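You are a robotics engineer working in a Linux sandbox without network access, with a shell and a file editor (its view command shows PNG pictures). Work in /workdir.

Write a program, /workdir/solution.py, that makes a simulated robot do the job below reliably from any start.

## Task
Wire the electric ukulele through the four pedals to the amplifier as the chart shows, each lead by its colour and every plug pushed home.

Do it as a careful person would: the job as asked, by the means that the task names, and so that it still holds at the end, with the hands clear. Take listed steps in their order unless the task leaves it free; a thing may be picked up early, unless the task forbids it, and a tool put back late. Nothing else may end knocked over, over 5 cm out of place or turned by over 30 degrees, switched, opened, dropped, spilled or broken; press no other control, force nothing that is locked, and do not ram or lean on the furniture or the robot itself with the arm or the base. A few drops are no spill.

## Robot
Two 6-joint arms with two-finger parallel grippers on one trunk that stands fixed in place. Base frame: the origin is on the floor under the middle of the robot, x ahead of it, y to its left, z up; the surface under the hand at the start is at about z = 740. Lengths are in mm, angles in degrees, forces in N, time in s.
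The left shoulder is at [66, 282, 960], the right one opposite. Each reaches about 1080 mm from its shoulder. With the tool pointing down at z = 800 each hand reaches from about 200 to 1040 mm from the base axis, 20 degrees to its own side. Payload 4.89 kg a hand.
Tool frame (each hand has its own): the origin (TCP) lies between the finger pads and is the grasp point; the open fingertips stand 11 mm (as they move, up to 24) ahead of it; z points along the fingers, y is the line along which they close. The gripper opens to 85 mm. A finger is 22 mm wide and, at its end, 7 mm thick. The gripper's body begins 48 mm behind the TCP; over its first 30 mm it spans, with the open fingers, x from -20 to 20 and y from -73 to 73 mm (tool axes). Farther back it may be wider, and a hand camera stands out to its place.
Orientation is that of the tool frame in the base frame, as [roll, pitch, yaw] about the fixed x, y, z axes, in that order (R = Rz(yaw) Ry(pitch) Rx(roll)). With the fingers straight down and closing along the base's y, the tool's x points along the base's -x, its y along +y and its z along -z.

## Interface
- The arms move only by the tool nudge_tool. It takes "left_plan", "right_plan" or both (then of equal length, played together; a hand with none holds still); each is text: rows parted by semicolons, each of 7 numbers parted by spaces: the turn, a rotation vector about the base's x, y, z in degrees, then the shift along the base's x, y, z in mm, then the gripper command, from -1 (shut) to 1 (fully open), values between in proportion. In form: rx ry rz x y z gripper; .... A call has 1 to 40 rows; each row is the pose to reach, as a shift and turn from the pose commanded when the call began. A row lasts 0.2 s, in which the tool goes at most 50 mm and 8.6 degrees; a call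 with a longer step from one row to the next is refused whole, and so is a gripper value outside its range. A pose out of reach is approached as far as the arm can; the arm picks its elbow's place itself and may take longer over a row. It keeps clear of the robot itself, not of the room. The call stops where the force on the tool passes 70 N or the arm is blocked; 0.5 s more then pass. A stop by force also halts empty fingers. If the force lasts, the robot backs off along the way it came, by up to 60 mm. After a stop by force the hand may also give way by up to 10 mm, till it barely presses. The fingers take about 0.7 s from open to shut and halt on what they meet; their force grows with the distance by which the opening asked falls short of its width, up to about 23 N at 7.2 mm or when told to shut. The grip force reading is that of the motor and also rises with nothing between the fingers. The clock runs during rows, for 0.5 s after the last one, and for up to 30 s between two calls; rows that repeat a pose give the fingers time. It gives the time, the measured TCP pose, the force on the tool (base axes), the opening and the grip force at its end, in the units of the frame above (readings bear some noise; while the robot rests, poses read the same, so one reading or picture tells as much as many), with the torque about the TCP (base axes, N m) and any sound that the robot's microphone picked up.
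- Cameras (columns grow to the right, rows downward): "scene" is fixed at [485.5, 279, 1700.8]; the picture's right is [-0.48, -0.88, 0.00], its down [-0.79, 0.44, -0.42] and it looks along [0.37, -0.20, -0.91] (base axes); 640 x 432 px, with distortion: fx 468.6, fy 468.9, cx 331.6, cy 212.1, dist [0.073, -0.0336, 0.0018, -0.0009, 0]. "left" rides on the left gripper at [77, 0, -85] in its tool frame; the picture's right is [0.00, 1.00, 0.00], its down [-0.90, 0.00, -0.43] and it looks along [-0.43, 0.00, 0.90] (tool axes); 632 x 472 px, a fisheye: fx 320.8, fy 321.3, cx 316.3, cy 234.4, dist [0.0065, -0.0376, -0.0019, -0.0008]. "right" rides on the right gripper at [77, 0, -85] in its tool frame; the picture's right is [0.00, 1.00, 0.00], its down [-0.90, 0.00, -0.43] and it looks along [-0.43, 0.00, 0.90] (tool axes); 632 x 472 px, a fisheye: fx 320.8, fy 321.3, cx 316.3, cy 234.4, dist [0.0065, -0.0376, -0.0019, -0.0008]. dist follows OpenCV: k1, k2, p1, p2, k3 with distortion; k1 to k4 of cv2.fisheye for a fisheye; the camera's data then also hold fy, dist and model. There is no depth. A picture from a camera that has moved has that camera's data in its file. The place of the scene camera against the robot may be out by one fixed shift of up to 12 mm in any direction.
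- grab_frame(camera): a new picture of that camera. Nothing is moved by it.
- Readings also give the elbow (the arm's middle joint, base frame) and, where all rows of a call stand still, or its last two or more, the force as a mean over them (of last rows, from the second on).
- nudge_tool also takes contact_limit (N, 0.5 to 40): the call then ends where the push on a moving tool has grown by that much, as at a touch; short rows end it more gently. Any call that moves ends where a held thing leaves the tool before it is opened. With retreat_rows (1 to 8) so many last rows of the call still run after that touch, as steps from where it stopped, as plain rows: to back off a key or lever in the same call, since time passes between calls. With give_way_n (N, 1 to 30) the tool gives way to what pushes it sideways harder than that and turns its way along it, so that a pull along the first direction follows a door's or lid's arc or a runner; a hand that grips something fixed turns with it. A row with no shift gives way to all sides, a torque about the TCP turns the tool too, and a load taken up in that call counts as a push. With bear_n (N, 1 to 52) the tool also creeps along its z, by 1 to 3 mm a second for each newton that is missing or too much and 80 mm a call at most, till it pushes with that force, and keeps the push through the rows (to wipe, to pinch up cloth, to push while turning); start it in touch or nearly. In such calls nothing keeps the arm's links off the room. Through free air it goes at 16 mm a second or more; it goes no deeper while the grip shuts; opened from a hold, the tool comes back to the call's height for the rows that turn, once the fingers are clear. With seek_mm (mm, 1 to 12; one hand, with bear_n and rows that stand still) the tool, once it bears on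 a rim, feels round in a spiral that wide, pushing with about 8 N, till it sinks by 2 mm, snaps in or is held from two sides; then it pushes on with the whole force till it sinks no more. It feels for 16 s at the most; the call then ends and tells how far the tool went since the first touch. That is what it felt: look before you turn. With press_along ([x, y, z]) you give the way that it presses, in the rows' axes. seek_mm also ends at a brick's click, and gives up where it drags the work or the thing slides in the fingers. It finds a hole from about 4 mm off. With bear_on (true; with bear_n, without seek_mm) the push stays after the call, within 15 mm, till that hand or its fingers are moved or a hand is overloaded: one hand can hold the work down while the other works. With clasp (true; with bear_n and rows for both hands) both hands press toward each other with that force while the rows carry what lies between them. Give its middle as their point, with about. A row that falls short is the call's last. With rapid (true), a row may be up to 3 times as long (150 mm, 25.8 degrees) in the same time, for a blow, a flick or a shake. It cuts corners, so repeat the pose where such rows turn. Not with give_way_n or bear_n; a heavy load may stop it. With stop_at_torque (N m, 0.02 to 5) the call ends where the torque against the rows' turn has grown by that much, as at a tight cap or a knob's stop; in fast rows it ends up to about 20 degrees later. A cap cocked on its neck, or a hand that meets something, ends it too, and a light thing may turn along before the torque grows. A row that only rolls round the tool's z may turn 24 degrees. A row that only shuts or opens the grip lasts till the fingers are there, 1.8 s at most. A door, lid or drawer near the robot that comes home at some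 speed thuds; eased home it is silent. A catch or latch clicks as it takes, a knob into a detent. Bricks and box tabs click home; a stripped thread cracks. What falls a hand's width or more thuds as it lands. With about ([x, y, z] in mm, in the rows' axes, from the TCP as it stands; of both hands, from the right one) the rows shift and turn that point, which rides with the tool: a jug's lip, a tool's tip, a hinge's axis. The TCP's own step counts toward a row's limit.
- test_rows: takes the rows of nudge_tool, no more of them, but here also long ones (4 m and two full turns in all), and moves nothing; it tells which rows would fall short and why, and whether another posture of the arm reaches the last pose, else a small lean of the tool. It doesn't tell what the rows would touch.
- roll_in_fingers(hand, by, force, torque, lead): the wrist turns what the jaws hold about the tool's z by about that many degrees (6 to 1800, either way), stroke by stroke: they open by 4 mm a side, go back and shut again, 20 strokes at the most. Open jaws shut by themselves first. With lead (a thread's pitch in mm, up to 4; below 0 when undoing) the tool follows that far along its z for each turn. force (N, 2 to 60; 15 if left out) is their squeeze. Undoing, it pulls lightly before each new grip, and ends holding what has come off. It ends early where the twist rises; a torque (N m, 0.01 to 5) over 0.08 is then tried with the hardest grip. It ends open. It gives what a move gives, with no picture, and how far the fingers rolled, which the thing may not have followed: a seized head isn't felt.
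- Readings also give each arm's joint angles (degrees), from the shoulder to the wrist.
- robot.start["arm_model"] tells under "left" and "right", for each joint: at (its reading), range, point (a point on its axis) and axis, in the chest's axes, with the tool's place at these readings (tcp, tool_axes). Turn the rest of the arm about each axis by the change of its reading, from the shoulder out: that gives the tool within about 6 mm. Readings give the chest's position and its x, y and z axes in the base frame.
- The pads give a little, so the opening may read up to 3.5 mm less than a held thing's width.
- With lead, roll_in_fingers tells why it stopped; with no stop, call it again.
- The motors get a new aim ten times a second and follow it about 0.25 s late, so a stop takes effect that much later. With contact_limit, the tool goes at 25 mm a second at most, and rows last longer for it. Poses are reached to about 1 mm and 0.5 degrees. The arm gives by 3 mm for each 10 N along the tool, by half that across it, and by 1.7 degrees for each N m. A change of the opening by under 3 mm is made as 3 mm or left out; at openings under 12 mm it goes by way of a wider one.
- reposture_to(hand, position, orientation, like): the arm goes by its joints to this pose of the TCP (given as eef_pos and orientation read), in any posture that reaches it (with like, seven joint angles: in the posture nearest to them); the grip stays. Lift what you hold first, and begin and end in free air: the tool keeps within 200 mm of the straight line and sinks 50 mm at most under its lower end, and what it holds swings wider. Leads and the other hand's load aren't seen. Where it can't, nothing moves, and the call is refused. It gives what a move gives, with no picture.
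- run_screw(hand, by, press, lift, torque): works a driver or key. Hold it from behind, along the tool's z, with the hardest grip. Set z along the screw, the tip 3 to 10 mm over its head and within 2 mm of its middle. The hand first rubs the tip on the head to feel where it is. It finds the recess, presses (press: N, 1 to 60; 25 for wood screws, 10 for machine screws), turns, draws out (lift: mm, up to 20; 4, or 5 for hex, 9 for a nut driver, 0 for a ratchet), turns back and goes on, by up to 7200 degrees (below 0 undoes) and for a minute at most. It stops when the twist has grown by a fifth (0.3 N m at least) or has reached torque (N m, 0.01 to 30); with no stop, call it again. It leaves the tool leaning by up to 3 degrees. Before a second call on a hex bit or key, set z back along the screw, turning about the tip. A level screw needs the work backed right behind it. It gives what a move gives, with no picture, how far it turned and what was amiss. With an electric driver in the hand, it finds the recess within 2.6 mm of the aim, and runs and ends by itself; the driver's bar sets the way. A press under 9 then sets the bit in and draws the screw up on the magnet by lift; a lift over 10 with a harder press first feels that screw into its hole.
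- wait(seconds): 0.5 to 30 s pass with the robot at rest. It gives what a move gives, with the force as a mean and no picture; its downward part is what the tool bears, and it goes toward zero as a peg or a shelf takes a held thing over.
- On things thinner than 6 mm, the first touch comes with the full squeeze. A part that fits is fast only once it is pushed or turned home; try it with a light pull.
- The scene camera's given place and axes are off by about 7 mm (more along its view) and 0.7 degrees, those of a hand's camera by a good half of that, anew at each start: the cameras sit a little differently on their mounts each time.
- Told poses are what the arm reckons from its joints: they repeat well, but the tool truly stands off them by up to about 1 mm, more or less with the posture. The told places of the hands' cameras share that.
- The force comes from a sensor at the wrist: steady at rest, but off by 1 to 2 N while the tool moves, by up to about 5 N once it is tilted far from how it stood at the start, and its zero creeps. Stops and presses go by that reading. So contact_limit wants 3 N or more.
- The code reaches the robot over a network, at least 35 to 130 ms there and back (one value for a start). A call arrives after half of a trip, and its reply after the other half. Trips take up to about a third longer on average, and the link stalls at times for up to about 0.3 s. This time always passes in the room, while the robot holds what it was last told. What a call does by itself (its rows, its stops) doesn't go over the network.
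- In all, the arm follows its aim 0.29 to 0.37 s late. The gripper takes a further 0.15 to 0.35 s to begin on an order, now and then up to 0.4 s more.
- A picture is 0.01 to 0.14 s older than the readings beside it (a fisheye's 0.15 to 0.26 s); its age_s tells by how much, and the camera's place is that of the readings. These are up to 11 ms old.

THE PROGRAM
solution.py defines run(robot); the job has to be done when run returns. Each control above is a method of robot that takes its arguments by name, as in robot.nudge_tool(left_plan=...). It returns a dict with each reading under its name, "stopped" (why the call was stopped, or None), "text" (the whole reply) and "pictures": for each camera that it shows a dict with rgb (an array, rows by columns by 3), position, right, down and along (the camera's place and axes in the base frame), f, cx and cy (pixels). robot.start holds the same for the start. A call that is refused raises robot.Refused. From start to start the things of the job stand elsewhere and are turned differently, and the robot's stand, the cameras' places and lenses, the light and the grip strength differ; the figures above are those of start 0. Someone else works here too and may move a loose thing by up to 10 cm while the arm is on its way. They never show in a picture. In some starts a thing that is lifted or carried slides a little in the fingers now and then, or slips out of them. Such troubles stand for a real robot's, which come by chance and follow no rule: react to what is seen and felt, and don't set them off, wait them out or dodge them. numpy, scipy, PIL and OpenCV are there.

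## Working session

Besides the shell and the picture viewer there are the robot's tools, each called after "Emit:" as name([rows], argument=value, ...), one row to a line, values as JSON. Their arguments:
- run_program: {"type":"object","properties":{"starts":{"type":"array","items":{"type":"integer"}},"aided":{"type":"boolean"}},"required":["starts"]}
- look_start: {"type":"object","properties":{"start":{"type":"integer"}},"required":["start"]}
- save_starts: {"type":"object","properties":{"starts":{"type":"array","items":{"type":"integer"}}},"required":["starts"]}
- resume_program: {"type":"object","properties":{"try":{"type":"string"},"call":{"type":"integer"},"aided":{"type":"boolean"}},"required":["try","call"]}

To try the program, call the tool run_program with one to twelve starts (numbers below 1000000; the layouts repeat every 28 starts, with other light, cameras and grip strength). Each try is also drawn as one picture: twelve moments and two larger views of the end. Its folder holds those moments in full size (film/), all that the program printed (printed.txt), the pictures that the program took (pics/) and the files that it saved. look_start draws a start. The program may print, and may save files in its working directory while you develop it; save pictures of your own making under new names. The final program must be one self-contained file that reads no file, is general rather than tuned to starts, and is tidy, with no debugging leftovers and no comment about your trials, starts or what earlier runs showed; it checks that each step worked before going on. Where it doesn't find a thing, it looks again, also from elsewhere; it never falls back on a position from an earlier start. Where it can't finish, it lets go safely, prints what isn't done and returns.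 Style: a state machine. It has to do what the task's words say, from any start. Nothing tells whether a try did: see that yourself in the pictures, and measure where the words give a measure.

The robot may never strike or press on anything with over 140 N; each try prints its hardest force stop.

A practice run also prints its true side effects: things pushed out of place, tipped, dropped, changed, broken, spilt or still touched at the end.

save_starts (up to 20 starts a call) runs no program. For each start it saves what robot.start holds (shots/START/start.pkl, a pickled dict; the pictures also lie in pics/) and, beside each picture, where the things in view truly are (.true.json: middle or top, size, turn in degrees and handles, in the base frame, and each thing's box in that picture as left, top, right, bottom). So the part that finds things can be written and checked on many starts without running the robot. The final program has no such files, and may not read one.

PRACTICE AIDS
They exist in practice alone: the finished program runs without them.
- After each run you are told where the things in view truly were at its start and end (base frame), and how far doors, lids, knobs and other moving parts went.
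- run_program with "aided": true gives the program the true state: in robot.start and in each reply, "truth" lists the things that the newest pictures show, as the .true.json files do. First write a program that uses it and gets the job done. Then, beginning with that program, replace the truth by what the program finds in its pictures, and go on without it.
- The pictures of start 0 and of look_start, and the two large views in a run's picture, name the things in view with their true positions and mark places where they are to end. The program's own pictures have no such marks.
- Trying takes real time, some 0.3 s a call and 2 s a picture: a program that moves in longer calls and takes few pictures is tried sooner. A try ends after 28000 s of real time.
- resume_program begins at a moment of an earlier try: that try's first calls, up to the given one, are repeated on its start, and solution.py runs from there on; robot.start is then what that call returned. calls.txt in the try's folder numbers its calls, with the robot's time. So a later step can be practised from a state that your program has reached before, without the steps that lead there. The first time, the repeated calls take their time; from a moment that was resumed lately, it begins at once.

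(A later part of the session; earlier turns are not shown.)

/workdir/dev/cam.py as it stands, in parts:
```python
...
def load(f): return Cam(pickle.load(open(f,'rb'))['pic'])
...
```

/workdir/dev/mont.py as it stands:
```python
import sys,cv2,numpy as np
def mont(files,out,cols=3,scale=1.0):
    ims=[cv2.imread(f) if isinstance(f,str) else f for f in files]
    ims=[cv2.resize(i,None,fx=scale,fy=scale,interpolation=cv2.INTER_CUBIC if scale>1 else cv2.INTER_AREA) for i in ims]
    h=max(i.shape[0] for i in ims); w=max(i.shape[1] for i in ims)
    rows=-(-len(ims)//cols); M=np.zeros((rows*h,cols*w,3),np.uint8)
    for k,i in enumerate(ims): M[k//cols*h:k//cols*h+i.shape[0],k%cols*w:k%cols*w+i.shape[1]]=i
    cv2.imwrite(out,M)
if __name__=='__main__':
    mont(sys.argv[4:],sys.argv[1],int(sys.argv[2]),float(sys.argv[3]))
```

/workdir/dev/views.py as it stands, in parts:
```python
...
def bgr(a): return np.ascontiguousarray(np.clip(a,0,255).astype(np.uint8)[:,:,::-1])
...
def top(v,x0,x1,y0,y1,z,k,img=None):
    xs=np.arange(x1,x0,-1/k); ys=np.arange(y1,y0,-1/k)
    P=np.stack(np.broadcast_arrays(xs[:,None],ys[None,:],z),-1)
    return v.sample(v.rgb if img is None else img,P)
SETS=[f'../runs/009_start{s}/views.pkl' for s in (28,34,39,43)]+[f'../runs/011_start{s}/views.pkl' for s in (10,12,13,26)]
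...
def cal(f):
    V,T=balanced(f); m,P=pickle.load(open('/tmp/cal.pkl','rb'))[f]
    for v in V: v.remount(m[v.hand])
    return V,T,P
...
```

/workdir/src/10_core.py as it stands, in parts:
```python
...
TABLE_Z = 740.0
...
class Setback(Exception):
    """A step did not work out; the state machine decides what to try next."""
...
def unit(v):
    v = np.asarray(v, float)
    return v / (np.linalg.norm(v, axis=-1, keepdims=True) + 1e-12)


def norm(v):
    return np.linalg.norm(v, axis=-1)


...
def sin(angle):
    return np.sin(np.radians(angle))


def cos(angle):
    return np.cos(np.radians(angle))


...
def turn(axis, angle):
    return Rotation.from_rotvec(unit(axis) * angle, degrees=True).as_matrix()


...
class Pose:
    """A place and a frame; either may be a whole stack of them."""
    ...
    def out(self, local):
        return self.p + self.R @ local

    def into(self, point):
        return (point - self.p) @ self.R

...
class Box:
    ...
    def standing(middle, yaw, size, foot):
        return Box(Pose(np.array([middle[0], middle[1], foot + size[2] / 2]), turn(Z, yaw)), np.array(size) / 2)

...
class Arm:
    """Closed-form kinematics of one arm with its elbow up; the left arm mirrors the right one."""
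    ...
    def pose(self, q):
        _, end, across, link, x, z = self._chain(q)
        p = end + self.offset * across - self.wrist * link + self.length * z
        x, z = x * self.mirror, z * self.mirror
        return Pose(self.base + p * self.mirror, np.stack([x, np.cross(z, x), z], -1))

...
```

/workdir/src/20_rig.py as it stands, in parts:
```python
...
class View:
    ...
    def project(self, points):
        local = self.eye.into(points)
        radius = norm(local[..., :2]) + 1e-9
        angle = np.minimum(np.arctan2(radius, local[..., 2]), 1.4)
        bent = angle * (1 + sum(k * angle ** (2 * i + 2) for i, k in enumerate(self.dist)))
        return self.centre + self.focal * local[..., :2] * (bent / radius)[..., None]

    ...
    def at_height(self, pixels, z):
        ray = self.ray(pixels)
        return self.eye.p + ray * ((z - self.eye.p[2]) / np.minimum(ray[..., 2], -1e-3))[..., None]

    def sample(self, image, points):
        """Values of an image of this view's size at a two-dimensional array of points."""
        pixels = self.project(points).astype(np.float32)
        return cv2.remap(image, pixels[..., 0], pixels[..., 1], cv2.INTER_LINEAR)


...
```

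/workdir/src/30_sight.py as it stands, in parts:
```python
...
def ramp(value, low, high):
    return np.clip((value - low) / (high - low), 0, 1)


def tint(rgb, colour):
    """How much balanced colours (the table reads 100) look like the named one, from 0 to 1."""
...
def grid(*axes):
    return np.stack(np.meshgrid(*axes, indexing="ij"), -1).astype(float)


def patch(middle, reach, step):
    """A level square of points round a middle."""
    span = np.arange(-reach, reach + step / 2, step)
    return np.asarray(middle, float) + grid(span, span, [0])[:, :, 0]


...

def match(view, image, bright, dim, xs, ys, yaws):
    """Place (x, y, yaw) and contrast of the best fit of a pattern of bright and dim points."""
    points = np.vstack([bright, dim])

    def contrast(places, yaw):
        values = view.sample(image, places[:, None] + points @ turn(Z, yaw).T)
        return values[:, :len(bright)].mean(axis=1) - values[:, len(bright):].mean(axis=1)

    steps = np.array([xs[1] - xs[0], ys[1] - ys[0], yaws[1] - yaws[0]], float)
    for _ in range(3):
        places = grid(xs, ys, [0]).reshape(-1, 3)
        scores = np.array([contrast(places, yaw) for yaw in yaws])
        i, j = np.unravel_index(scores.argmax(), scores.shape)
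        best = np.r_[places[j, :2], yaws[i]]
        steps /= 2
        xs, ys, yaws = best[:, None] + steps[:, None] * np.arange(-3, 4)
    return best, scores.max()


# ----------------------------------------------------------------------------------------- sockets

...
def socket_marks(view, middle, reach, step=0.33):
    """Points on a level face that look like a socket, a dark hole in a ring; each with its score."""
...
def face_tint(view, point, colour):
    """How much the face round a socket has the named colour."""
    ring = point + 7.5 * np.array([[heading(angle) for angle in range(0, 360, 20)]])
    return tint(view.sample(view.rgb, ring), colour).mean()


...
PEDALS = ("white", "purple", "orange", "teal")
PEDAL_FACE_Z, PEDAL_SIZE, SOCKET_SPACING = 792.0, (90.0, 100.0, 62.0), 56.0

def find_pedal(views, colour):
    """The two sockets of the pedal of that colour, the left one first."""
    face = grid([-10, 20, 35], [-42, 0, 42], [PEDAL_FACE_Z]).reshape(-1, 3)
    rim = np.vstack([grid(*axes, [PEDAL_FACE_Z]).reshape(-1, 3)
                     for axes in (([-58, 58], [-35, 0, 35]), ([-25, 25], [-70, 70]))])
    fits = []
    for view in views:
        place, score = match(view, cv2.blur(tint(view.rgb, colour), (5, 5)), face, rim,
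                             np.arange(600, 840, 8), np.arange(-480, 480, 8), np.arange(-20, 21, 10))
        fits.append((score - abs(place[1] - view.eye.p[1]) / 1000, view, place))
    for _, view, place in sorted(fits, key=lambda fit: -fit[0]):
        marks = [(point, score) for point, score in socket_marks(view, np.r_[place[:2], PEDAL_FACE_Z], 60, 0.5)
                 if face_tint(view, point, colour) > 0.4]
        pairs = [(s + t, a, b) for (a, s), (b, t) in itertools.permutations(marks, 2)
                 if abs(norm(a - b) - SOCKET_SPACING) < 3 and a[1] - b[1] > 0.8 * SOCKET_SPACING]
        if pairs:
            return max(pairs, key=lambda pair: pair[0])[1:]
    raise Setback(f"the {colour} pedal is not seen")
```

View /tmp/a.png

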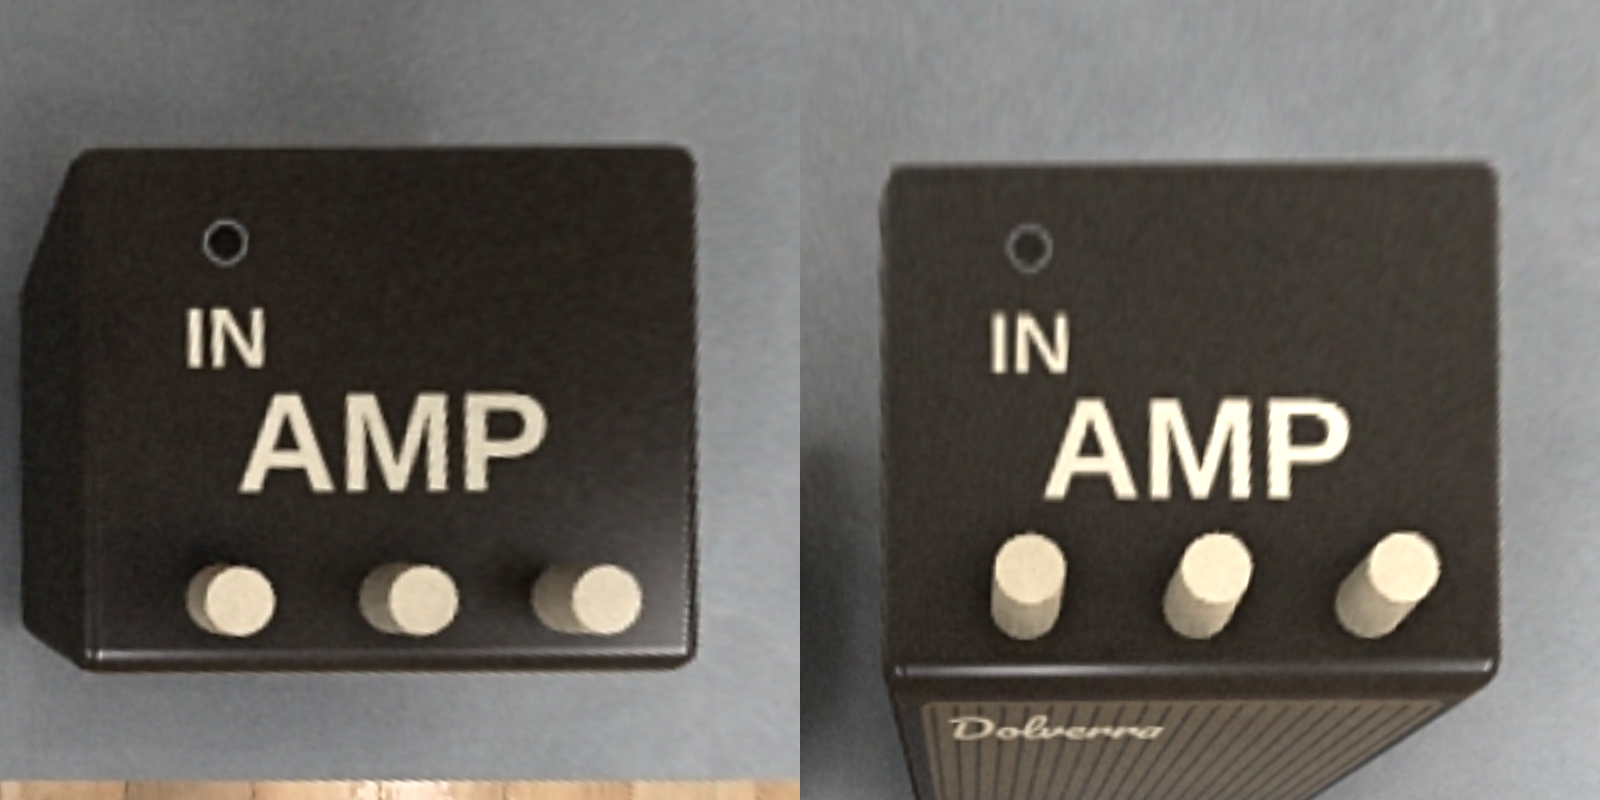

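```bash
cd /workdir && sed -i 's/PEDAL_FACE_Z, PEDAL_SIZE, SOCKET_SPACING = 792.0/PEDAL_FACE_Z, PEDAL_SIZE, SOCKET_SPACING = 791.5/' src/30_sight.py && cat >> src/30_sight.py <<'EOF'


def takes_input(views, socket, other):
    """Whether the word under this socket of a pedal is IN, which has less ink than the other's OUT."""
    across = unit(socket - other) * np.sign(socket[1] - other[1])
    area = grid(np.arange(11, 24, 0.5), np.arange(-15, 15.1, 0.5))
    area = area[..., :1] * np.cross(Z, across) + area[..., 1:] * across
    ink = np.zeros(2)
    for view in views:
        words = [view.sample(view.rgb.sum(axis=-1), point + area) for point in (socket, other)]
        ink += [np.abs(word - np.median(words)).mean() for word in words]
    return ink[0] < ink[1]


# ------------------------------------------------------------------------------ ukulele, amplifier

UKULELE, AMPLIFIER = "red", "black"
UKULELE_FACE_Z, AMP_FACE_Z, AMP_SIZE, AMP_SOCKET = 776.5, 840.0, (108.0, 126.0, 112.0), (34.5, 31.5, 0.0)


def find_ukulele(view):
    """The socket in the ukulele's red body."""
    middle = view.at_height(view.centre, UKULELE_FACE_Z)
    points = patch(middle, 240, 4)
    body = cv2.blur(tint(view.sample(view.rgb, points), UKULELE), (15, 15)) > 0.8
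    if body.sum() > 100:
        for point, score in socket_marks(view, np.median(points[body], axis=0), 130, 0.5):
            if score > 0.75 and face_tint(view, point, UKULELE) > 0.7:
                return point
    raise Setback("the ukulele's socket is not seen")


def find_amplifier(view):
    """The amplifier's socket and box, found by its pale knobs and lettering on the dark top."""
    pale = np.vstack([grid([-38], [-34, 0, 34] * 3, [AMP_FACE_Z + 9]).reshape(-1, 3),
                      grid([-7], [-20, -5, 5, 20], [AMP_FACE_Z]).reshape(-1, 3), [(14, 32, AMP_FACE_Z)]])
    dark = np.vstack([grid([-38], [-52, -17, 17, 52] * 2, [AMP_FACE_Z + 5]).reshape(-1, 3),
                      grid([15, 30, 44], [-48, -20, 8, 52], [AMP_FACE_Z]).reshape(-1, 3),
                      grid([-10], [-48, 48], [AMP_FACE_Z]).reshape(-1, 3)])
    value = cv2.blur(np.clip(np.log(view.rgb.max(axis=-1) + 1), 3.9, 5.1), (5, 5))
    x, y, _ = view.at_height(view.centre, AMP_FACE_Z)
    place, score = match(view, value, pale, dark, x + np.arange(-150, 180, 6), y + np.arange(-200, 200, 6),
                         np.arange(-70, 71, 10))
    box = Box.standing(place, place[2], AMP_SIZE, TABLE_Z)
    marks = socket_marks(view, np.r_[box.pose.out(AMP_SOCKET)[:2], AMP_FACE_Z], 7)
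    if score < 0.35 or not marks:
        raise Setback("the amplifier's socket is not seen")
    return marks[0][0], box


# ------------------------------------------------------------------------------------------- chart

LEAD_COLOURS = ("red", "yellow", "green", "blue", "white")
CHART_LEAN, CHART_SIZE = 30.0, (420.0, 310.0)
CHART_ROWS, CHART_COLUMN = 38.0 + 48.0 * np.arange(4, -1, -1), 129.0


def on_chart(across, up):
    """Points on the chart, which faces -x and has the middle of its foot at the origin."""
    flat = grid(across, up).reshape(-1, 2)
    return flat[:, :1] * Y + flat[:, 1:] * (sin(CHART_LEAN) * X + cos(CHART_LEAN) * Z) + TABLE_Z * Z


def read_chart(view):
    """The chart's rows as (device out, lead, device in), devices by their colour, and the chart's box."""
    labels = on_chart([s * CHART_COLUMN + d for s in (-1, 1) for d in (-52, 0, 52)], CHART_ROWS)
    gaps = on_chart([-CHART_COLUMN, CHART_COLUMN], np.r_[CHART_ROWS + 24, CHART_ROWS[-1] - 26])
    margins = np.vstack([gaps, on_chart([-201, 201], CHART_ROWS), on_chart([-56, 56], CHART_ROWS + 14)])
    ink = cv2.blur(1 - view.rgb.min(axis=-1) / cv2.dilate(view.rgb.max(axis=-1) + 1, np.ones((25, 25))), (3, 3))
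    place, _ = match(view, ink, labels, margins, np.arange(900, 1260, 7), np.arange(-350, 350, 10),
                     np.arange(-40, 41, 4))
    frame = Pose(np.r_[place[:2], 0], turn(Z, place[2]))

    def colours(across, up):
        return view.sample(view.rgb, (frame.p + on_chart(across, up) @ frame.R.T)[None])

    def column(middle, width, height, names):
        likeness = np.zeros((len(CHART_ROWS), len(names)))
        for row, up in enumerate(CHART_ROWS):
            cell = colours(middle + np.linspace(-width, width, 25), up + np.linspace(-height, height, 7))
            paper = np.median(colours([-56, 56], up + np.array([-16, -12, 12, 16])), axis=1)
            cell = (cell * 170 / paper).astype(np.float32)
            likeness[row] = [0.2 if name == "white" else tint(cell, name).mean() for name in names]
        if sorted(likeness.argmax(axis=1)) != list(range(len(names))):
            raise Setback("the chart cannot be read")
        return [names[i] for i in likeness.argmax(axis=1)]

    rows = zip(column(CHART_COLUMN, 55, 14, (UKULELE,) + PEDALS), column(0, 45, 4, LEAD_COLOURS),
               column(-CHART_COLUMN, 55, 14, (AMPLIFIER,) + PEDALS))
    middle = frame.out(on_chart([0], [CHART_SIZE[1] / 2])[0])
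    return list(rows), Box(Pose(middle, frame.R @ turn(Y, CHART_LEAN)), np.r_[3, CHART_SIZE] / 2)
EOF
cd dev; cat > /tmp/t4.py <<'EOF'
from views import *
import time
ims=[]
for f in SETS:
    V,T,P=cal(f); print(f)
    for i in (3,13):
        t=time.time()
        try: rows,box=read_chart(V[i]); print(rows==[('red','red','white'),('white','yellow','orange'),('orange','green','purple'),('purple','blue','teal'),('teal','white','black')],box.pose.p.round(),round(time.time()-t,1))
        except Setback as e: print(e); continue
        loc=grid([0],np.arange(240,-240,-1),np.arange(180,-180,-1))[0].transpose(1,0,2)
        ims.append(bgr(V[i].sample(V[i].rgb,box.pose.p+loc@box.pose.R.T)))
    for i in (0,10,11,2):
        try: print(' uke',find_ukulele(V[i]).round(1),end='')
        except Setback as e: print(' --',end='')
    print()
    for i in (1,20,21,12):
        t=time.time()
        try: s,b=find_amplifier(V[i]); print(' amp',s.round(1),b.pose.into(s).round(1)[:2],end='')
        except Setback as e: print(' --',end='')
    print(round(time.time()-t,1),[bool(takes_input([V[2 if c in PEDALS[:2] else 12],V[4]],P[c,0],P[c,1])) for c in PEDALS])
mont(ims,'/tmp/a.png',4,0.9)
EOF
python3 -c "exec(open('/tmp/t4.py').read())"
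```

```text
../runs/009_start28/views.pkl
True [1154.    0.  874.] 0.4
True [1173.   -4.  874.] 0.4
 uke [713.3 442.2 776.5] uke [713.5 442.3 776.5] uke [714.2 442.5 776.5] --
 amp [ 756.2 -216.2  840. ] [33.3 37.4] -- -- amp [ 756.2 -216.1  840. ] [33.1 36.2]0.2 [True, True, True, True]
../runs/009_start34/views.pkl
True [1154. -141.  874.] 0.3
True [1165. -140.  874.] 0.3
 uke [676.3 236.  776.5] uke [676.1 236.4 776.5] uke [676.  236.  776.5] uke [675.4 236.7 776.5]
 amp [ 762.8 -397.3  840. ] [34.7 37.2] -- -- amp [ 708.7 -175.8  840. ] [29.9 31. ]0.1 [True, True, True, True]
../runs/009_start39/views.pkl
True [1175. -115.  874.] 0.3
True [1175. -117.  874.] 0.3
 uke [709.4 295.4 776.5] uke [709.6 295.7 776.5] uke [709.5 295.9 776.5] uke [709.2 295.3 776.5]
 amp [ 741.6 -368.5  840. ] [35.1 37.4] -- amp [ 654.6 -643.6  840. ] [29.2 35.4] amp [ 711.5 -133.5  840. ] [30.2 26. ]0.1 [False, False, True, True]
../runs/009_start43/views.pkl
True [1171.  -27.  874.] 0.3
True [1174.  -26.  874.] 0.3
 uke [693.1 402.2 776.5] uke [693.5 402.3 776.5] uke [693.4 402.3 776.5] --
 amp [ 714.  -262.7  840. ] [33.  36.8] -- -- amp [ 714.4 -262.6  840. ] [32.9 35.6]0.1 [True, True, True, False]
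../runs/011_start10/views.pkl
the chart cannot be read
True [1170.   30.  874.] 0.3
 uke [778.5 343.7 776.5] uke [778.8 343.6 776.5] uke [778.2 343.5 776.5] uke [778.6 343.4 776.5]
 amp [ 795.9 -315.4  840. ] [35.2 37.1] -- -- --0.1 [False, False, True, False]
../runs/011_start12/views.pkl
True [1096. -102.  874.] 0.3
True [1096. -101.  874.] 0.3
 uke [688.6 347.8 776.5] uke [688.8 348.4 776.5] uke [689.1 348.1 776.5] uke [688.6 348.8 776.5]
 amp [ 713. -334.  840.] [34.4 37.1] -- -- amp [707.5 -90.8 840. ] [33.  30.5]0.2 [True, True, True, True]
../runs/011_start13/views.pkl
True [1143.  -13.  874.] 0.3
True [1163.  -12.  874.] 0.3
 uke [687.3 394.5 776.5] uke [687.2 395.1 776.5] uke [687.6 395.  776.5] --
 amp [ 725.9 -283.9  840. ] [36.4 29.8] -- -- amp [ 725.9 -283.5  840. ] [34.3 36.4]0.2 [True, True, True, True]
../runs/011_start26/views.pkl
True [1103.  -90.  874.] 0.3
the chart cannot be read
 uke [699.3 349.  776.5] uke [699.5 349.4 776.5] uke [699.6 349.4 776.5] uke [699.2 349.4 776.5]
 amp [ 692.7 -332.2  840. ] [34.5 38.3] -- -- amp [711.1 -90.2 840. ] [28.5 27.1]0.2 [True, True, True, False]
```

View /tmp/a.png

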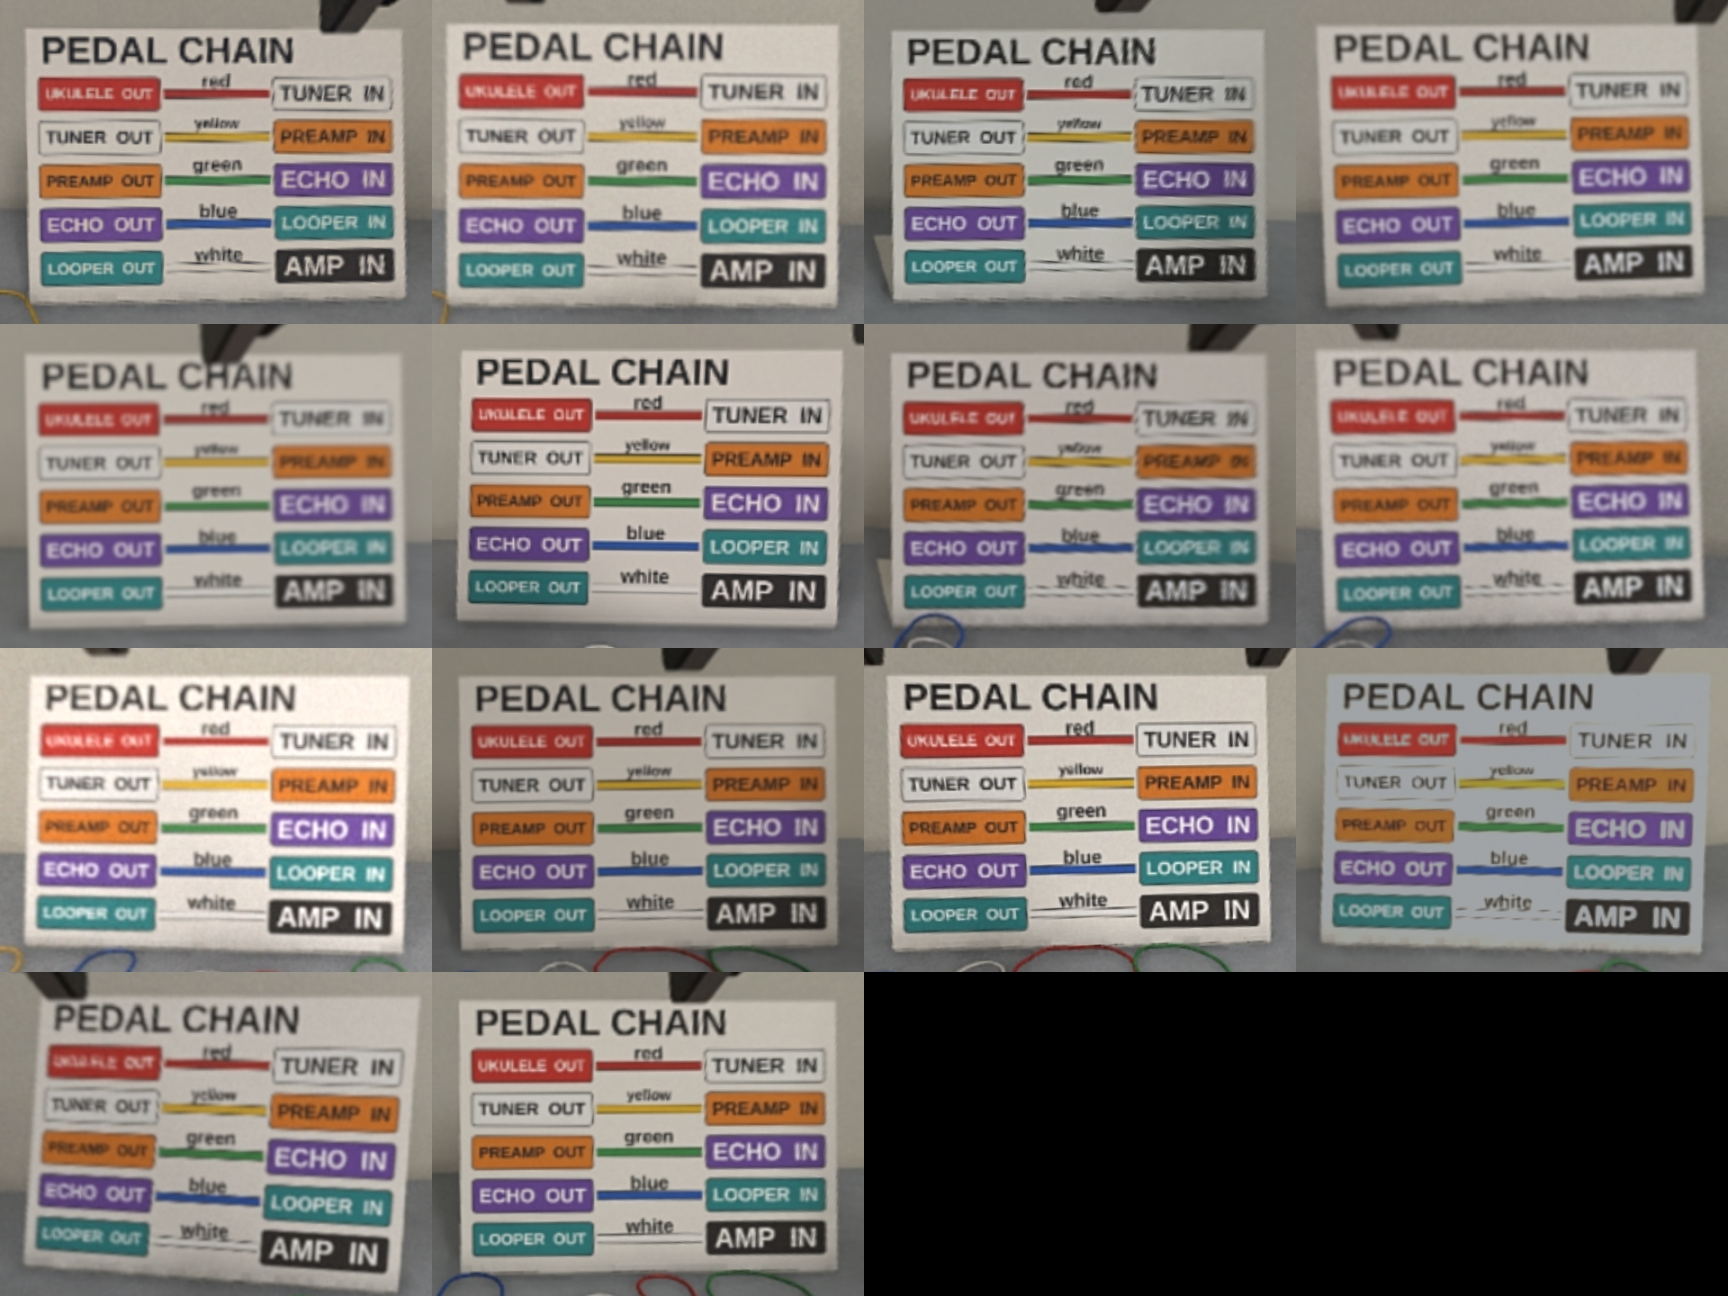

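```bash
cd /workdir && python3 - <<'EOF'
import re
s=open('src/30_sight.py').read()
a=s.index('def match('); b=s.index('# ----------------------------------------------------------------------------------------- sockets')
s=s[:a]+'''def match(views, images, bright, dim, xs, ys, yaws):
    """Place (x, y, yaw) and contrast of the best fit of a pattern of bright and dim points."""
    points = np.vstack([bright, dim])

    def contrast(places, yaw):
        spots = places[:, None] + points @ turn(Z, yaw).T
        values = np.mean([view.sample(image, spots) for view, image in zip(views, images)], axis=0)
        high, low = values[:, :len(bright)], values[:, len(bright):]
        return high.mean(axis=1) - low.mean(axis=1) - 0.3 * (high.std(axis=1) + low.std(axis=1))

    steps = np.array([xs[1] - xs[0], ys[1] - ys[0], yaws[1] - yaws[0]], float)
    for _ in range(4):
        places = grid(xs, ys, [0]).reshape(-1, 3)
        scores = np.array([contrast(places, yaw) for yaw in yaws])
        i, j = np.unravel_index(scores.argmax(), scores.shape)
        best = np.r_[places[j, :2], yaws[i]]
        steps /= 2
        xs, ys, yaws = best[:, None] + steps[:, None] * np.arange(-4, 5)
    return best, scores.max()


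'''+s[b:]
s=s.replace('match(view, cv2.blur(tint(view.rgb, colour), (5, 5)), face, rim,','match([view], [cv2.blur(tint(view.rgb, colour), (5, 5))], face, rim,')
a=s.index('def takes_input('); b=s.index('# ------------------------------------------------------------------------------ ukulele')
s=s[:a]+'''def word_width(views, socket):
    """How wide the word under a pedal's socket is; IN is narrower than OUT."""
    across = np.arange(-17, 17.1, 0.5)
    area = socket + grid(np.arange(-22, -13, 0.5), across, [0])[:, :, 0]
    view = min(views, key=lambda view: norm(view.project(socket) - view.centre + [0, 60]))
    plain = view.sample(view.rgb, patch(socket + 9 * X, 2, 1)).mean(axis=(0, 1))
    ink = norm(view.sample(view.rgb, area) - plain).max(axis=0)
    return np.ptp(across[ink > 0.6 * ink.max()])


'''+s[b:]
a=s.index('def find_amplifier('); b=s.index('# ------------------------------------------------------------------------------------------- chart')
s=s[:a]+'''def find_amplifier(view):
    """The amplifier's socket and box, found by its pale knobs and lettering on the dark top."""
    pale = np.vstack([grid([-41, -35], [-37, -31, -3, 3, 31, 37], [AMP_FACE_Z + 11]).reshape(-1, 3),
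                      grid([-7], [-17, -10, 8, 22], [AMP_FACE_Z]).reshape(-1, 3), [(14, 32, AMP_FACE_Z)]])
    dark = np.vstack([grid([-38], [-53, -17, 17, 53] * 2, [AMP_FACE_Z + 6]).reshape(-1, 3),
                      grid([15, 30, 44], [-48, -20, 8, 52], [AMP_FACE_Z]).reshape(-1, 3),
                      grid([-10], [-48, 48], [AMP_FACE_Z]).reshape(-1, 3)])
    paleness = cv2.blur(ramp(view.rgb.min(axis=-1), 45, 140) + ramp(view.rgb.max(axis=-1), 45, 170), (5, 5)) / 2
    x, y, _ = view.at_height(view.centre, AMP_FACE_Z)
    place, score = match([view], [paleness], pale, dark, x + np.arange(-150, 180, 5), y + np.arange(-200, 200, 5),
                         np.arange(-72, 73, 8))
    box = Box.standing(place, place[2], AMP_SIZE, TABLE_Z)
    marks = socket_marks(view, np.r_[box.pose.out(AMP_SOCKET)[:2], AMP_FACE_Z], 7)
    if score < 0.4 or not marks:
        raise Setback("the amplifier's socket is not seen")
    return marks[0][0], box


'''+s[b:]
a=s.index('def read_chart(')
s=s[:a]+'''def read_chart(views):
    """The chart's rows as (device out, lead, device in), devices by their colour, and the chart's box."""
    labels = on_chart([side * CHART_COLUMN + d for side in (-1, 1) for d in (-60, 60)],
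                      np.r_[CHART_ROWS - 11, CHART_ROWS + 11])
    paper = np.vstack([on_chart([-160, -100, 100, 160], np.r_[CHART_ROWS + 24, CHART_ROWS[-1] - 26]),
                       on_chart([-203, 203], CHART_ROWS), on_chart([-53, 53], CHART_ROWS + 15)])
    inks = [1 - view.rgb.min(axis=-1) / cv2.dilate(view.rgb.max(axis=-1) + 1, np.ones((25, 25))) for view in views]
    place, _ = match(views, [cv2.blur(ink, (3, 3)) for ink in inks], labels, paper,
                     np.arange(900, 1260, 7), np.arange(-350, 350, 10), np.arange(-40, 41, 4))
    frame = Pose(np.r_[place[:2], 0], turn(Z, place[2]))

    def colours(view, across, up):
        return view.sample(view.rgb, (frame.p + on_chart(across, up) @ frame.R.T)[None])

    def column(middle, width, height, names):
        likeness = np.zeros((len(CHART_ROWS), len(names)))
        for view, (row, up) in itertools.product(views, enumerate(CHART_ROWS)):
            cell = colours(view, middle + np.linspace(-width, width, 25), up + np.linspace(-height, height, 7))
            cell *= 170 / (np.median(colours(view, [-53, -45, 45, 53], up + np.array([-16, 16])), axis=1) + 1)
            likeness[row] += [0.2 if name == "white" else tint(cell, name).mean() for name in names]
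        if sorted(likeness.argmax(axis=1)) != list(range(len(names))):
            raise Setback("the chart cannot be read")
        return [names[i] for i in likeness.argmax(axis=1)]

    rows = zip(column(CHART_COLUMN, 60, 14, (UKULELE,) + PEDALS), column(0, 45, 4, LEAD_COLOURS),
               column(-CHART_COLUMN, 60, 14, (AMPLIFIER,) + PEDALS))
    middle = frame.out(on_chart([0], [CHART_SIZE[1] / 2])[0])
    return list(rows), Box(Pose(middle, frame.R @ turn(Y, CHART_LEAN)), np.r_[3, CHART_SIZE] / 2)
'''
s=s.replace('AMP_SOCKET = 776.5, 840.0, (108.0, 126.0, 112.0), (34.5, 31.5, 0.0)','AMP_SOCKET = 776.5, 840.0, (108.0, 126.0, 112.0), (34.5, 35.0, 0.0)')
s=s.replace('''    if score < 0.4 or not marks''','''    print(round(score,2),end='')
    if score < 0.4 or not marks''').replace('''        if sorted(likeness''','''        print(np.sort(likeness/len(views),axis=1)[:,-2:].T.round(1).tolist())
        if sorted(likeness''')
open('src/30_sight.py','w').write(s)
EOF
cd dev; cat > /tmp/t4.py <<'EOF'
from views import *
import time
ims=[]
for f in SETS:
    V,T,P=cal(f); print(f)
    t=time.time()
    try: rows,box=read_chart([V[3],V[13]]); print(rows==[('red','red','white'),('white','yellow','orange'),('orange','green','purple'),('purple','blue','teal'),('teal','white','black')],box.pose.p.round(),round(time.time()-t,1))
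    except Setback as e: print(e)
    for i in (1,20,21,12):
        t=time.time()
        try: s,b=find_amplifier(V[i]); print(' amp',s.round(1)[:2],b.pose.into(s).round(1)[:2],end=' |')
        except Setback as e: print(' --',end=' |')
    print(round(time.time()-t,1),[float(word_width(V,P[k])) for k in P])
EOF
python3 -c "exec(open('/tmp/t4.py').read())"
```

```text
../runs/009_start28/views.pkl
[[0.2, 0.0, 0.2, 0.2, 0.2], [0.8, 0.2, 1.0, 0.6, 0.8]]
[[0.2, 0.2, 0.2, 0.2, 0.0], [0.6, 0.7, 0.5, 0.8, 0.2]]
[[0.0, 0.2, 0.2, 0.2, 0.2], [0.2, 1.0, 0.5, 0.7, 0.5]]
True [ 1.159e+03 -1.000e+00  8.740e+02] 1.1
0.87 amp [ 756.2 -216.2] [34.4 33.9] |0.82 amp [ 755.8 -216.3] [34.5 33.8] |0.64 amp [ 756.1 -216.2] [35.2 32.9] |0.73 amp [ 756.2 -216. ] [34.6 32.4] |0.3 [13.0, 28.0, 13.5, 28.5, 13.5, 28.0, 13.5, 28.5]
../runs/009_start34/views.pkl
[[0.2, 0.0, 0.2, 0.2, 0.2], [0.8, 0.2, 1.0, 0.6, 0.8]]
[[0.2, 0.2, 0.2, 0.2, 0.0], [0.7, 0.8, 0.5, 0.7, 0.2]]
[[0.0, 0.2, 0.2, 0.2, 0.2], [0.2, 1.0, 0.5, 0.7, 0.5]]
True [1164. -144.  874.] 0.9
0.82 amp [ 762.9 -397.2] [33.9 33.2] |0.77 amp [ 762.4 -396.9] [34.3 34.2] |0.78 amp [ 762.4 -397.3] [35.7 32. ] |0.45 -- |0.3 [13.0, 28.5, 13.5, 28.0, 13.0, 27.5, 13.5, 28.0]
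../runs/009_start39/views.pkl
[[0.2, 0.0, 0.2, 0.2, 0.2], [0.8, 0.2, 1.0, 0.6, 0.8]]
[[0.2, 0.2, 0.2, 0.2, 0.0], [0.7, 0.8, 0.5, 0.7, 0.2]]
[[0.0, 0.2, 0.2, 0.2, 0.2], [0.2, 1.0, 0.5, 0.7, 0.5]]
True [1176. -117.  874.] 0.9
0.85 amp [ 741.6 -368.5] [34.2 33.5] |0.85 amp [ 741.3 -368.4] [35.4 31.2] |0.86 amp [ 740.9 -368.5] [36.4 30.7] |0.31 -- |0.3 [12.5, 26.5, 13.5, 28.5, 13.0, 28.0, 13.0, 28.5]
../runs/009_start43/views.pkl
[[0.2, 0.0, 0.2, 0.2, 0.2], [0.9, 0.2, 1.0, 0.6, 0.7]]
[[0.2, 0.2, 0.2, 0.2, 0.0], [0.7, 0.8, 0.5, 0.8, 0.2]]
[[0.0, 0.2, 0.2, 0.2, 0.2], [0.2, 1.0, 0.5, 0.7, 0.4]]
True [1176.  -29.  874.] 0.9
0.88 amp [ 714.  -262.7] [34.4 33.4] |0.71 amp [ 714.3 -262.6] [34.4 33.5] |0.85 amp [ 714.2 -262.4] [34.5 34.6] |0.71 amp [ 714.4 -262.6] [33.6 33.2] |0.3 [13.0, 28.0, 13.0, 29.0, 13.0, 27.5, 14.0, 28.5]
../runs/011_start10/views.pkl
[[0.2, 0.0, 0.2, 0.2, 0.2], [0.9, 0.2, 1.0, 0.6, 0.7]]
[[0.2, 0.2, 0.2, 0.2, 0.0], [0.7, 0.8, 0.5, 0.8, 0.2]]
[[0.0, 0.2, 0.2, 0.2, 0.2], [0.2, 1.0, 0.4, 0.7, 0.4]]
True [1166.   32.  874.] 0.9
0.9 amp [ 795.9 -315.4] [34.8 32.7] |0.78 amp [ 795.2 -315.3] [34.2 33.7] |0.74 amp [ 794.3 -315.5] [34.7 33.6] |0.33 -- |0.3 [12.5, 26.5, 13.5, 27.5, 13.5, 28.0, 13.5, 28.0]
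../runs/011_start12/views.pkl
[[0.2, 0.0, 0.2, 0.2, 0.2], [0.9, 0.2, 1.0, 0.6, 0.8]]
[[0.2, 0.2, 0.2, 0.2, 0.0], [0.8, 0.8, 0.6, 0.8, 0.2]]
[[0.0, 0.2, 0.2, 0.2, 0.2], [0.2, 1.0, 0.6, 0.7, 0.6]]
True [1099. -104.  874.] 0.9
0.84 amp [ 713.1 -333.9] [34.2 32.8] |0.75 amp [ 713.  -333.4] [35.1 31.2] |0.85 amp [ 712.6 -333.9] [36.3 30.4] |0.27 -- |0.3 [13.0, 28.0, 13.5, 28.5, 13.5, 28.0, 13.5, 28.5]
../runs/011_start13/views.pkl
[[0.2, 0.0, 0.2, 0.2, 0.2], [0.8, 0.2, 1.0, 0.5, 0.7]]
[[0.2, 0.2, 0.2, 0.2, 0.0], [0.6, 0.7, 0.4, 0.7, 0.2]]
[[0.0, 0.2, 0.2, 0.2, 0.2], [0.2, 1.0, 0.4, 0.6, 0.4]]
True [1146.  -11.  874.] 0.9
0.87 amp [ 725.8 -283.9] [34.9 32.9] |0.86 amp [ 725.1 -283.7] [35.2 31.7] |0.81 amp [ 725.6 -284. ] [36.6 31.7] |0.64 amp [ 725.9 -283.5] [34.2 31.6] |0.3 [13.0, 27.5, 14.0, 29.5, 12.5, 27.5, 13.5, 28.5]
../runs/011_start26/views.pkl
[[0.2, 0.0, 0.2, 0.2, 0.2], [0.8, 0.2, 1.0, 0.6, 0.7]]
[[0.2, 0.2, 0.2, 0.2, 0.0], [0.7, 0.8, 0.6, 0.8, 0.2]]
[[0.0, 0.2, 0.2, 0.2, 0.2], [0.2, 1.0, 0.5, 0.7, 0.5]]
True [1108.  -92.  874.] 0.9
0.84 amp [ 692.7 -332.2] [34.2 32.6] |0.7 amp [ 692.6 -331.9] [34.9 30.4] |0.84 amp [ 692.4 -331.8] [35.8 31.2] |0.44 -- |0.3 [13.0, 28.0, 13.5, 27.5, 13.0, 28.0, 13.0, 28.5]
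```

```bash
cd /workdir && python3 - <<'EOF'
s=open('src/30_sight.py').read()
s=s.replace("    print(round(score,2),end='')\n","").replace("        print(np.sort(likeness/len(views),axis=1)[:,-2:].T.round(1).tolist())\n","")
s=s.replace("score < 0.4 or not marks","score < 0.55 or not marks").replace("(34.5, 35.0, 0.0)","(34.5, 33.0, 0.0)")
open('src/30_sight.py','w').write(s)
EOF
cd dev && python3 -c "
from views import *
st=pickle.load(open('../shots/3/start.pkl','rb'))
a=Arm(st,'left'); print(a.limits,a.upper,a.fore,a.offset,a.wrist,a.length,a.base)
import glob
for n in range(28):
    st=pickle.load(open(f'../shots/{n}/start.pkl','rb')); print(n,st['left_eef_pos'],st['right_eef_pos'],st['left_orientation'],st['chest position'])
" | head -40; grep -n "seek\|snap" ../runs/008_start3/printed.txt | cut -c1-700 | head -5
```

```text
[[-170.  170.]
 [ -95.  112.]
 [   2.  164.]
 [ -66.  273.]
 [-170.  170.]
 [-175.  175.]] 424.9717422385526 391.976182757128 133.96678 100.04865000000002 242.07034000000002 [ 59.9 420.  960. ]
0 [536.7, 307.8, 988.6] [651.1, -196.9, 1034.4] [-180.0, 0.0, -180.0] [-0.0, 0.0, 960.1]
1 [616.0, 428.7, 981.6] [546.9, -122.6, 1066.1] [180.0, 0.1, 179.9] [0.2, -0.1, 959.9]
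2 [569.0, 272.5, 1017.6] [678.8, -317.6, 981.2] [-180.0, 0.1, 179.9] [-0.0, -0.1, 959.8]
3 [603.9, 296.2, 1043.1] [599.8, -219.6, 1012.4] [-180.0, 0.0, -180.0] [-0.1, 0.0, 960.0]
4 [679.9, 303.1, 1054.0] [607.2, -288.5, 1003.6] [180.0, 0.0, 180.0] [-0.1, -0.1, 960.1]
5 [658.9, 298.4, 991.7] [649.1, -237.5, 1039.1] [-180.0, -0.1, 179.9] [0.0, 0.0, 960.1]
6 [609.9, 211.9, 1068.4] [599.6, -325.0, 1007.0] [-180.0, 0.0, -180.0] [0.1, -0.1, 960.1]
7 [571.9, 191.4, 1070.1] [619.2, -234.7, 1027.3] [180.0, 0.0, -180.0] [0.1, -0.0, 959.9]
8 [636.4, 133.7, 1044.9] [632.8, -287.4, 1052.7] [180.0, 0.0, 179.9] [-0.1, -0.0, 959.9]
9 [657.5, 353.5, 1035.4] [670.3, -322.4, 1060.8] [-180.0, 0.0, 179.9] [-0.1, -0.0, 960.0]
10 [609.4, 295.7, 1074.4] [505.7, -243.0, 1061.7] [-179.9, 0.0, -179.9] [0.1, 0.1, 960.0]
11 [567.3, 252.9, 1016.9] [631.1, -287.8, 1060.7] [180.0, 0.0, -180.0] [0.0, 0.0, 960.0]
12 [661.7, 334.7, 992.9] [651.7, -217.7, 979.4] [-180.0, 0.0, 179.9] [-0.1, -0.0, 960.0]
13 [642.5, 350.6, 987.5] [632.6, -190.9, 1033.0] [-180.0, 0.0, 179.8] [-0.0, 0.0, 960.0]
14 [614.8, 331.6, 1046.1] [525.0, -197.4, 1029.9] [-180.0, 0.0, -180.0] [0.1, 0.1, 960.3]
15 [692.7, 353.1, 1045.8] [532.0, -178.4, 1079.4] [-180.0, 0.2, -180.0] [0.1, 0.1, 959.9]
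16 [679.6, 255.3, 988.1] [526.0, -293.7, 1082.9] [-180.0, 0.0, 180.0] [-0.0, 0.0, 960.0]
17 [532.5, 175.8, 1009.3] [630.8, -371.1, 1035.8] [180.0, 0.0, -180.0] [0.0, -0.1, 960.0]
18 [604.3, 328.7, 1008.8] [548.8, -238.2, 1074.1] [-179.9, 0.1, 180.0] [0.0, 0.1, 960.1]
19 [657.5, 187.1, 1036.5] [568.7, -352.4, 1009.6] [180.0, 0.0, -180.0] [0.1, 0.0, 960.0]
20 [569.0, 221.7, 1033.2] [714.4, -240.1, 990.3] [180.0, 0.0, -180.0] [0.1, -0.1, 960.1]
21 [691.5, 246.4, 1007.2] [701.6, -368.6, 986.3] [179.9, 0.0, -179.9] [0.1, -0.2, 960.2]
22 [547.9, 118.5, 1075.5] [520.4, -331.5, 979.7] [-180.0, 0.0, 180.0] [-0.2, -0.0, 960.0]
23 [656.1, 207.5, 1028.5] [712.9, -316.4, 1002.5] [180.0, 0.0, 180.0] [0.1, 0.1, 960.2]
24 [589.2, 168.7, 1037.4] [607.2, -334.9, 1071.9] [-179.9, -0.1, 179.9] [-0.1, -0.2, 960.0]
25 [557.5, 330.5, 981.3] [605.0, -137.5, 985.5] [180.0, 0.0, -180.0] [0.2, -0.0, 959.9]
26 [694.0, 385.6, 1010.9] [511.1, -231.3, 1060.2] [-180.0, 0.0, 180.0] [-0.1, 0.1, 959.9]
27 [532.6, 265.0, 1026.4] [561.0, -200.2, 1020.5] [179.9, 0.1, -180.0] [0.0, -0.0, 960.1]
5:snap t=92.3 right pos [703.6, -60.0, 821.5] ori [-179.2, 32.1, -159.7] F [-0.4, -0.1, 1.5] open 14.3 gf 32.5 stop stopped in row 4 (right hand): it sank and bears again, or is held from two sides; the commanded pose is now the measured one []
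6: {'stopped': 'stopped in row 4 (right hand): it sank and bears again, or is held from two sides; the commanded pose is now the measured one', 'time': 92.3, 'heard': 'snap', 'stops so far': '1, the hardest at 70 N'} [703.6, -60.0, 821.5] [-0.4, -0.1, 1.5]
11:snap t=130.6 right pos [706.4, 272.1, 819.9] ori [179.8, 31.3, -139.8] F [-1.1, 0.0, 2.2] open 14.3 gf 32.8 stop stopped in row 4 (right hand): it sank and bears again, or is held from two sides; the commanded pose is now the measured one []
12: {'stopped': 'stopped in row 4 (right hand): it sank and bears again, or is held from two sides; the commanded pose is now the measured one', 'time': 130.6, 'heard': 'snap', 'stops so far': '1, the hardest at 70 N'} [706.4, 272.1, 819.9] [-1.1, 0.0, 2.2]
```

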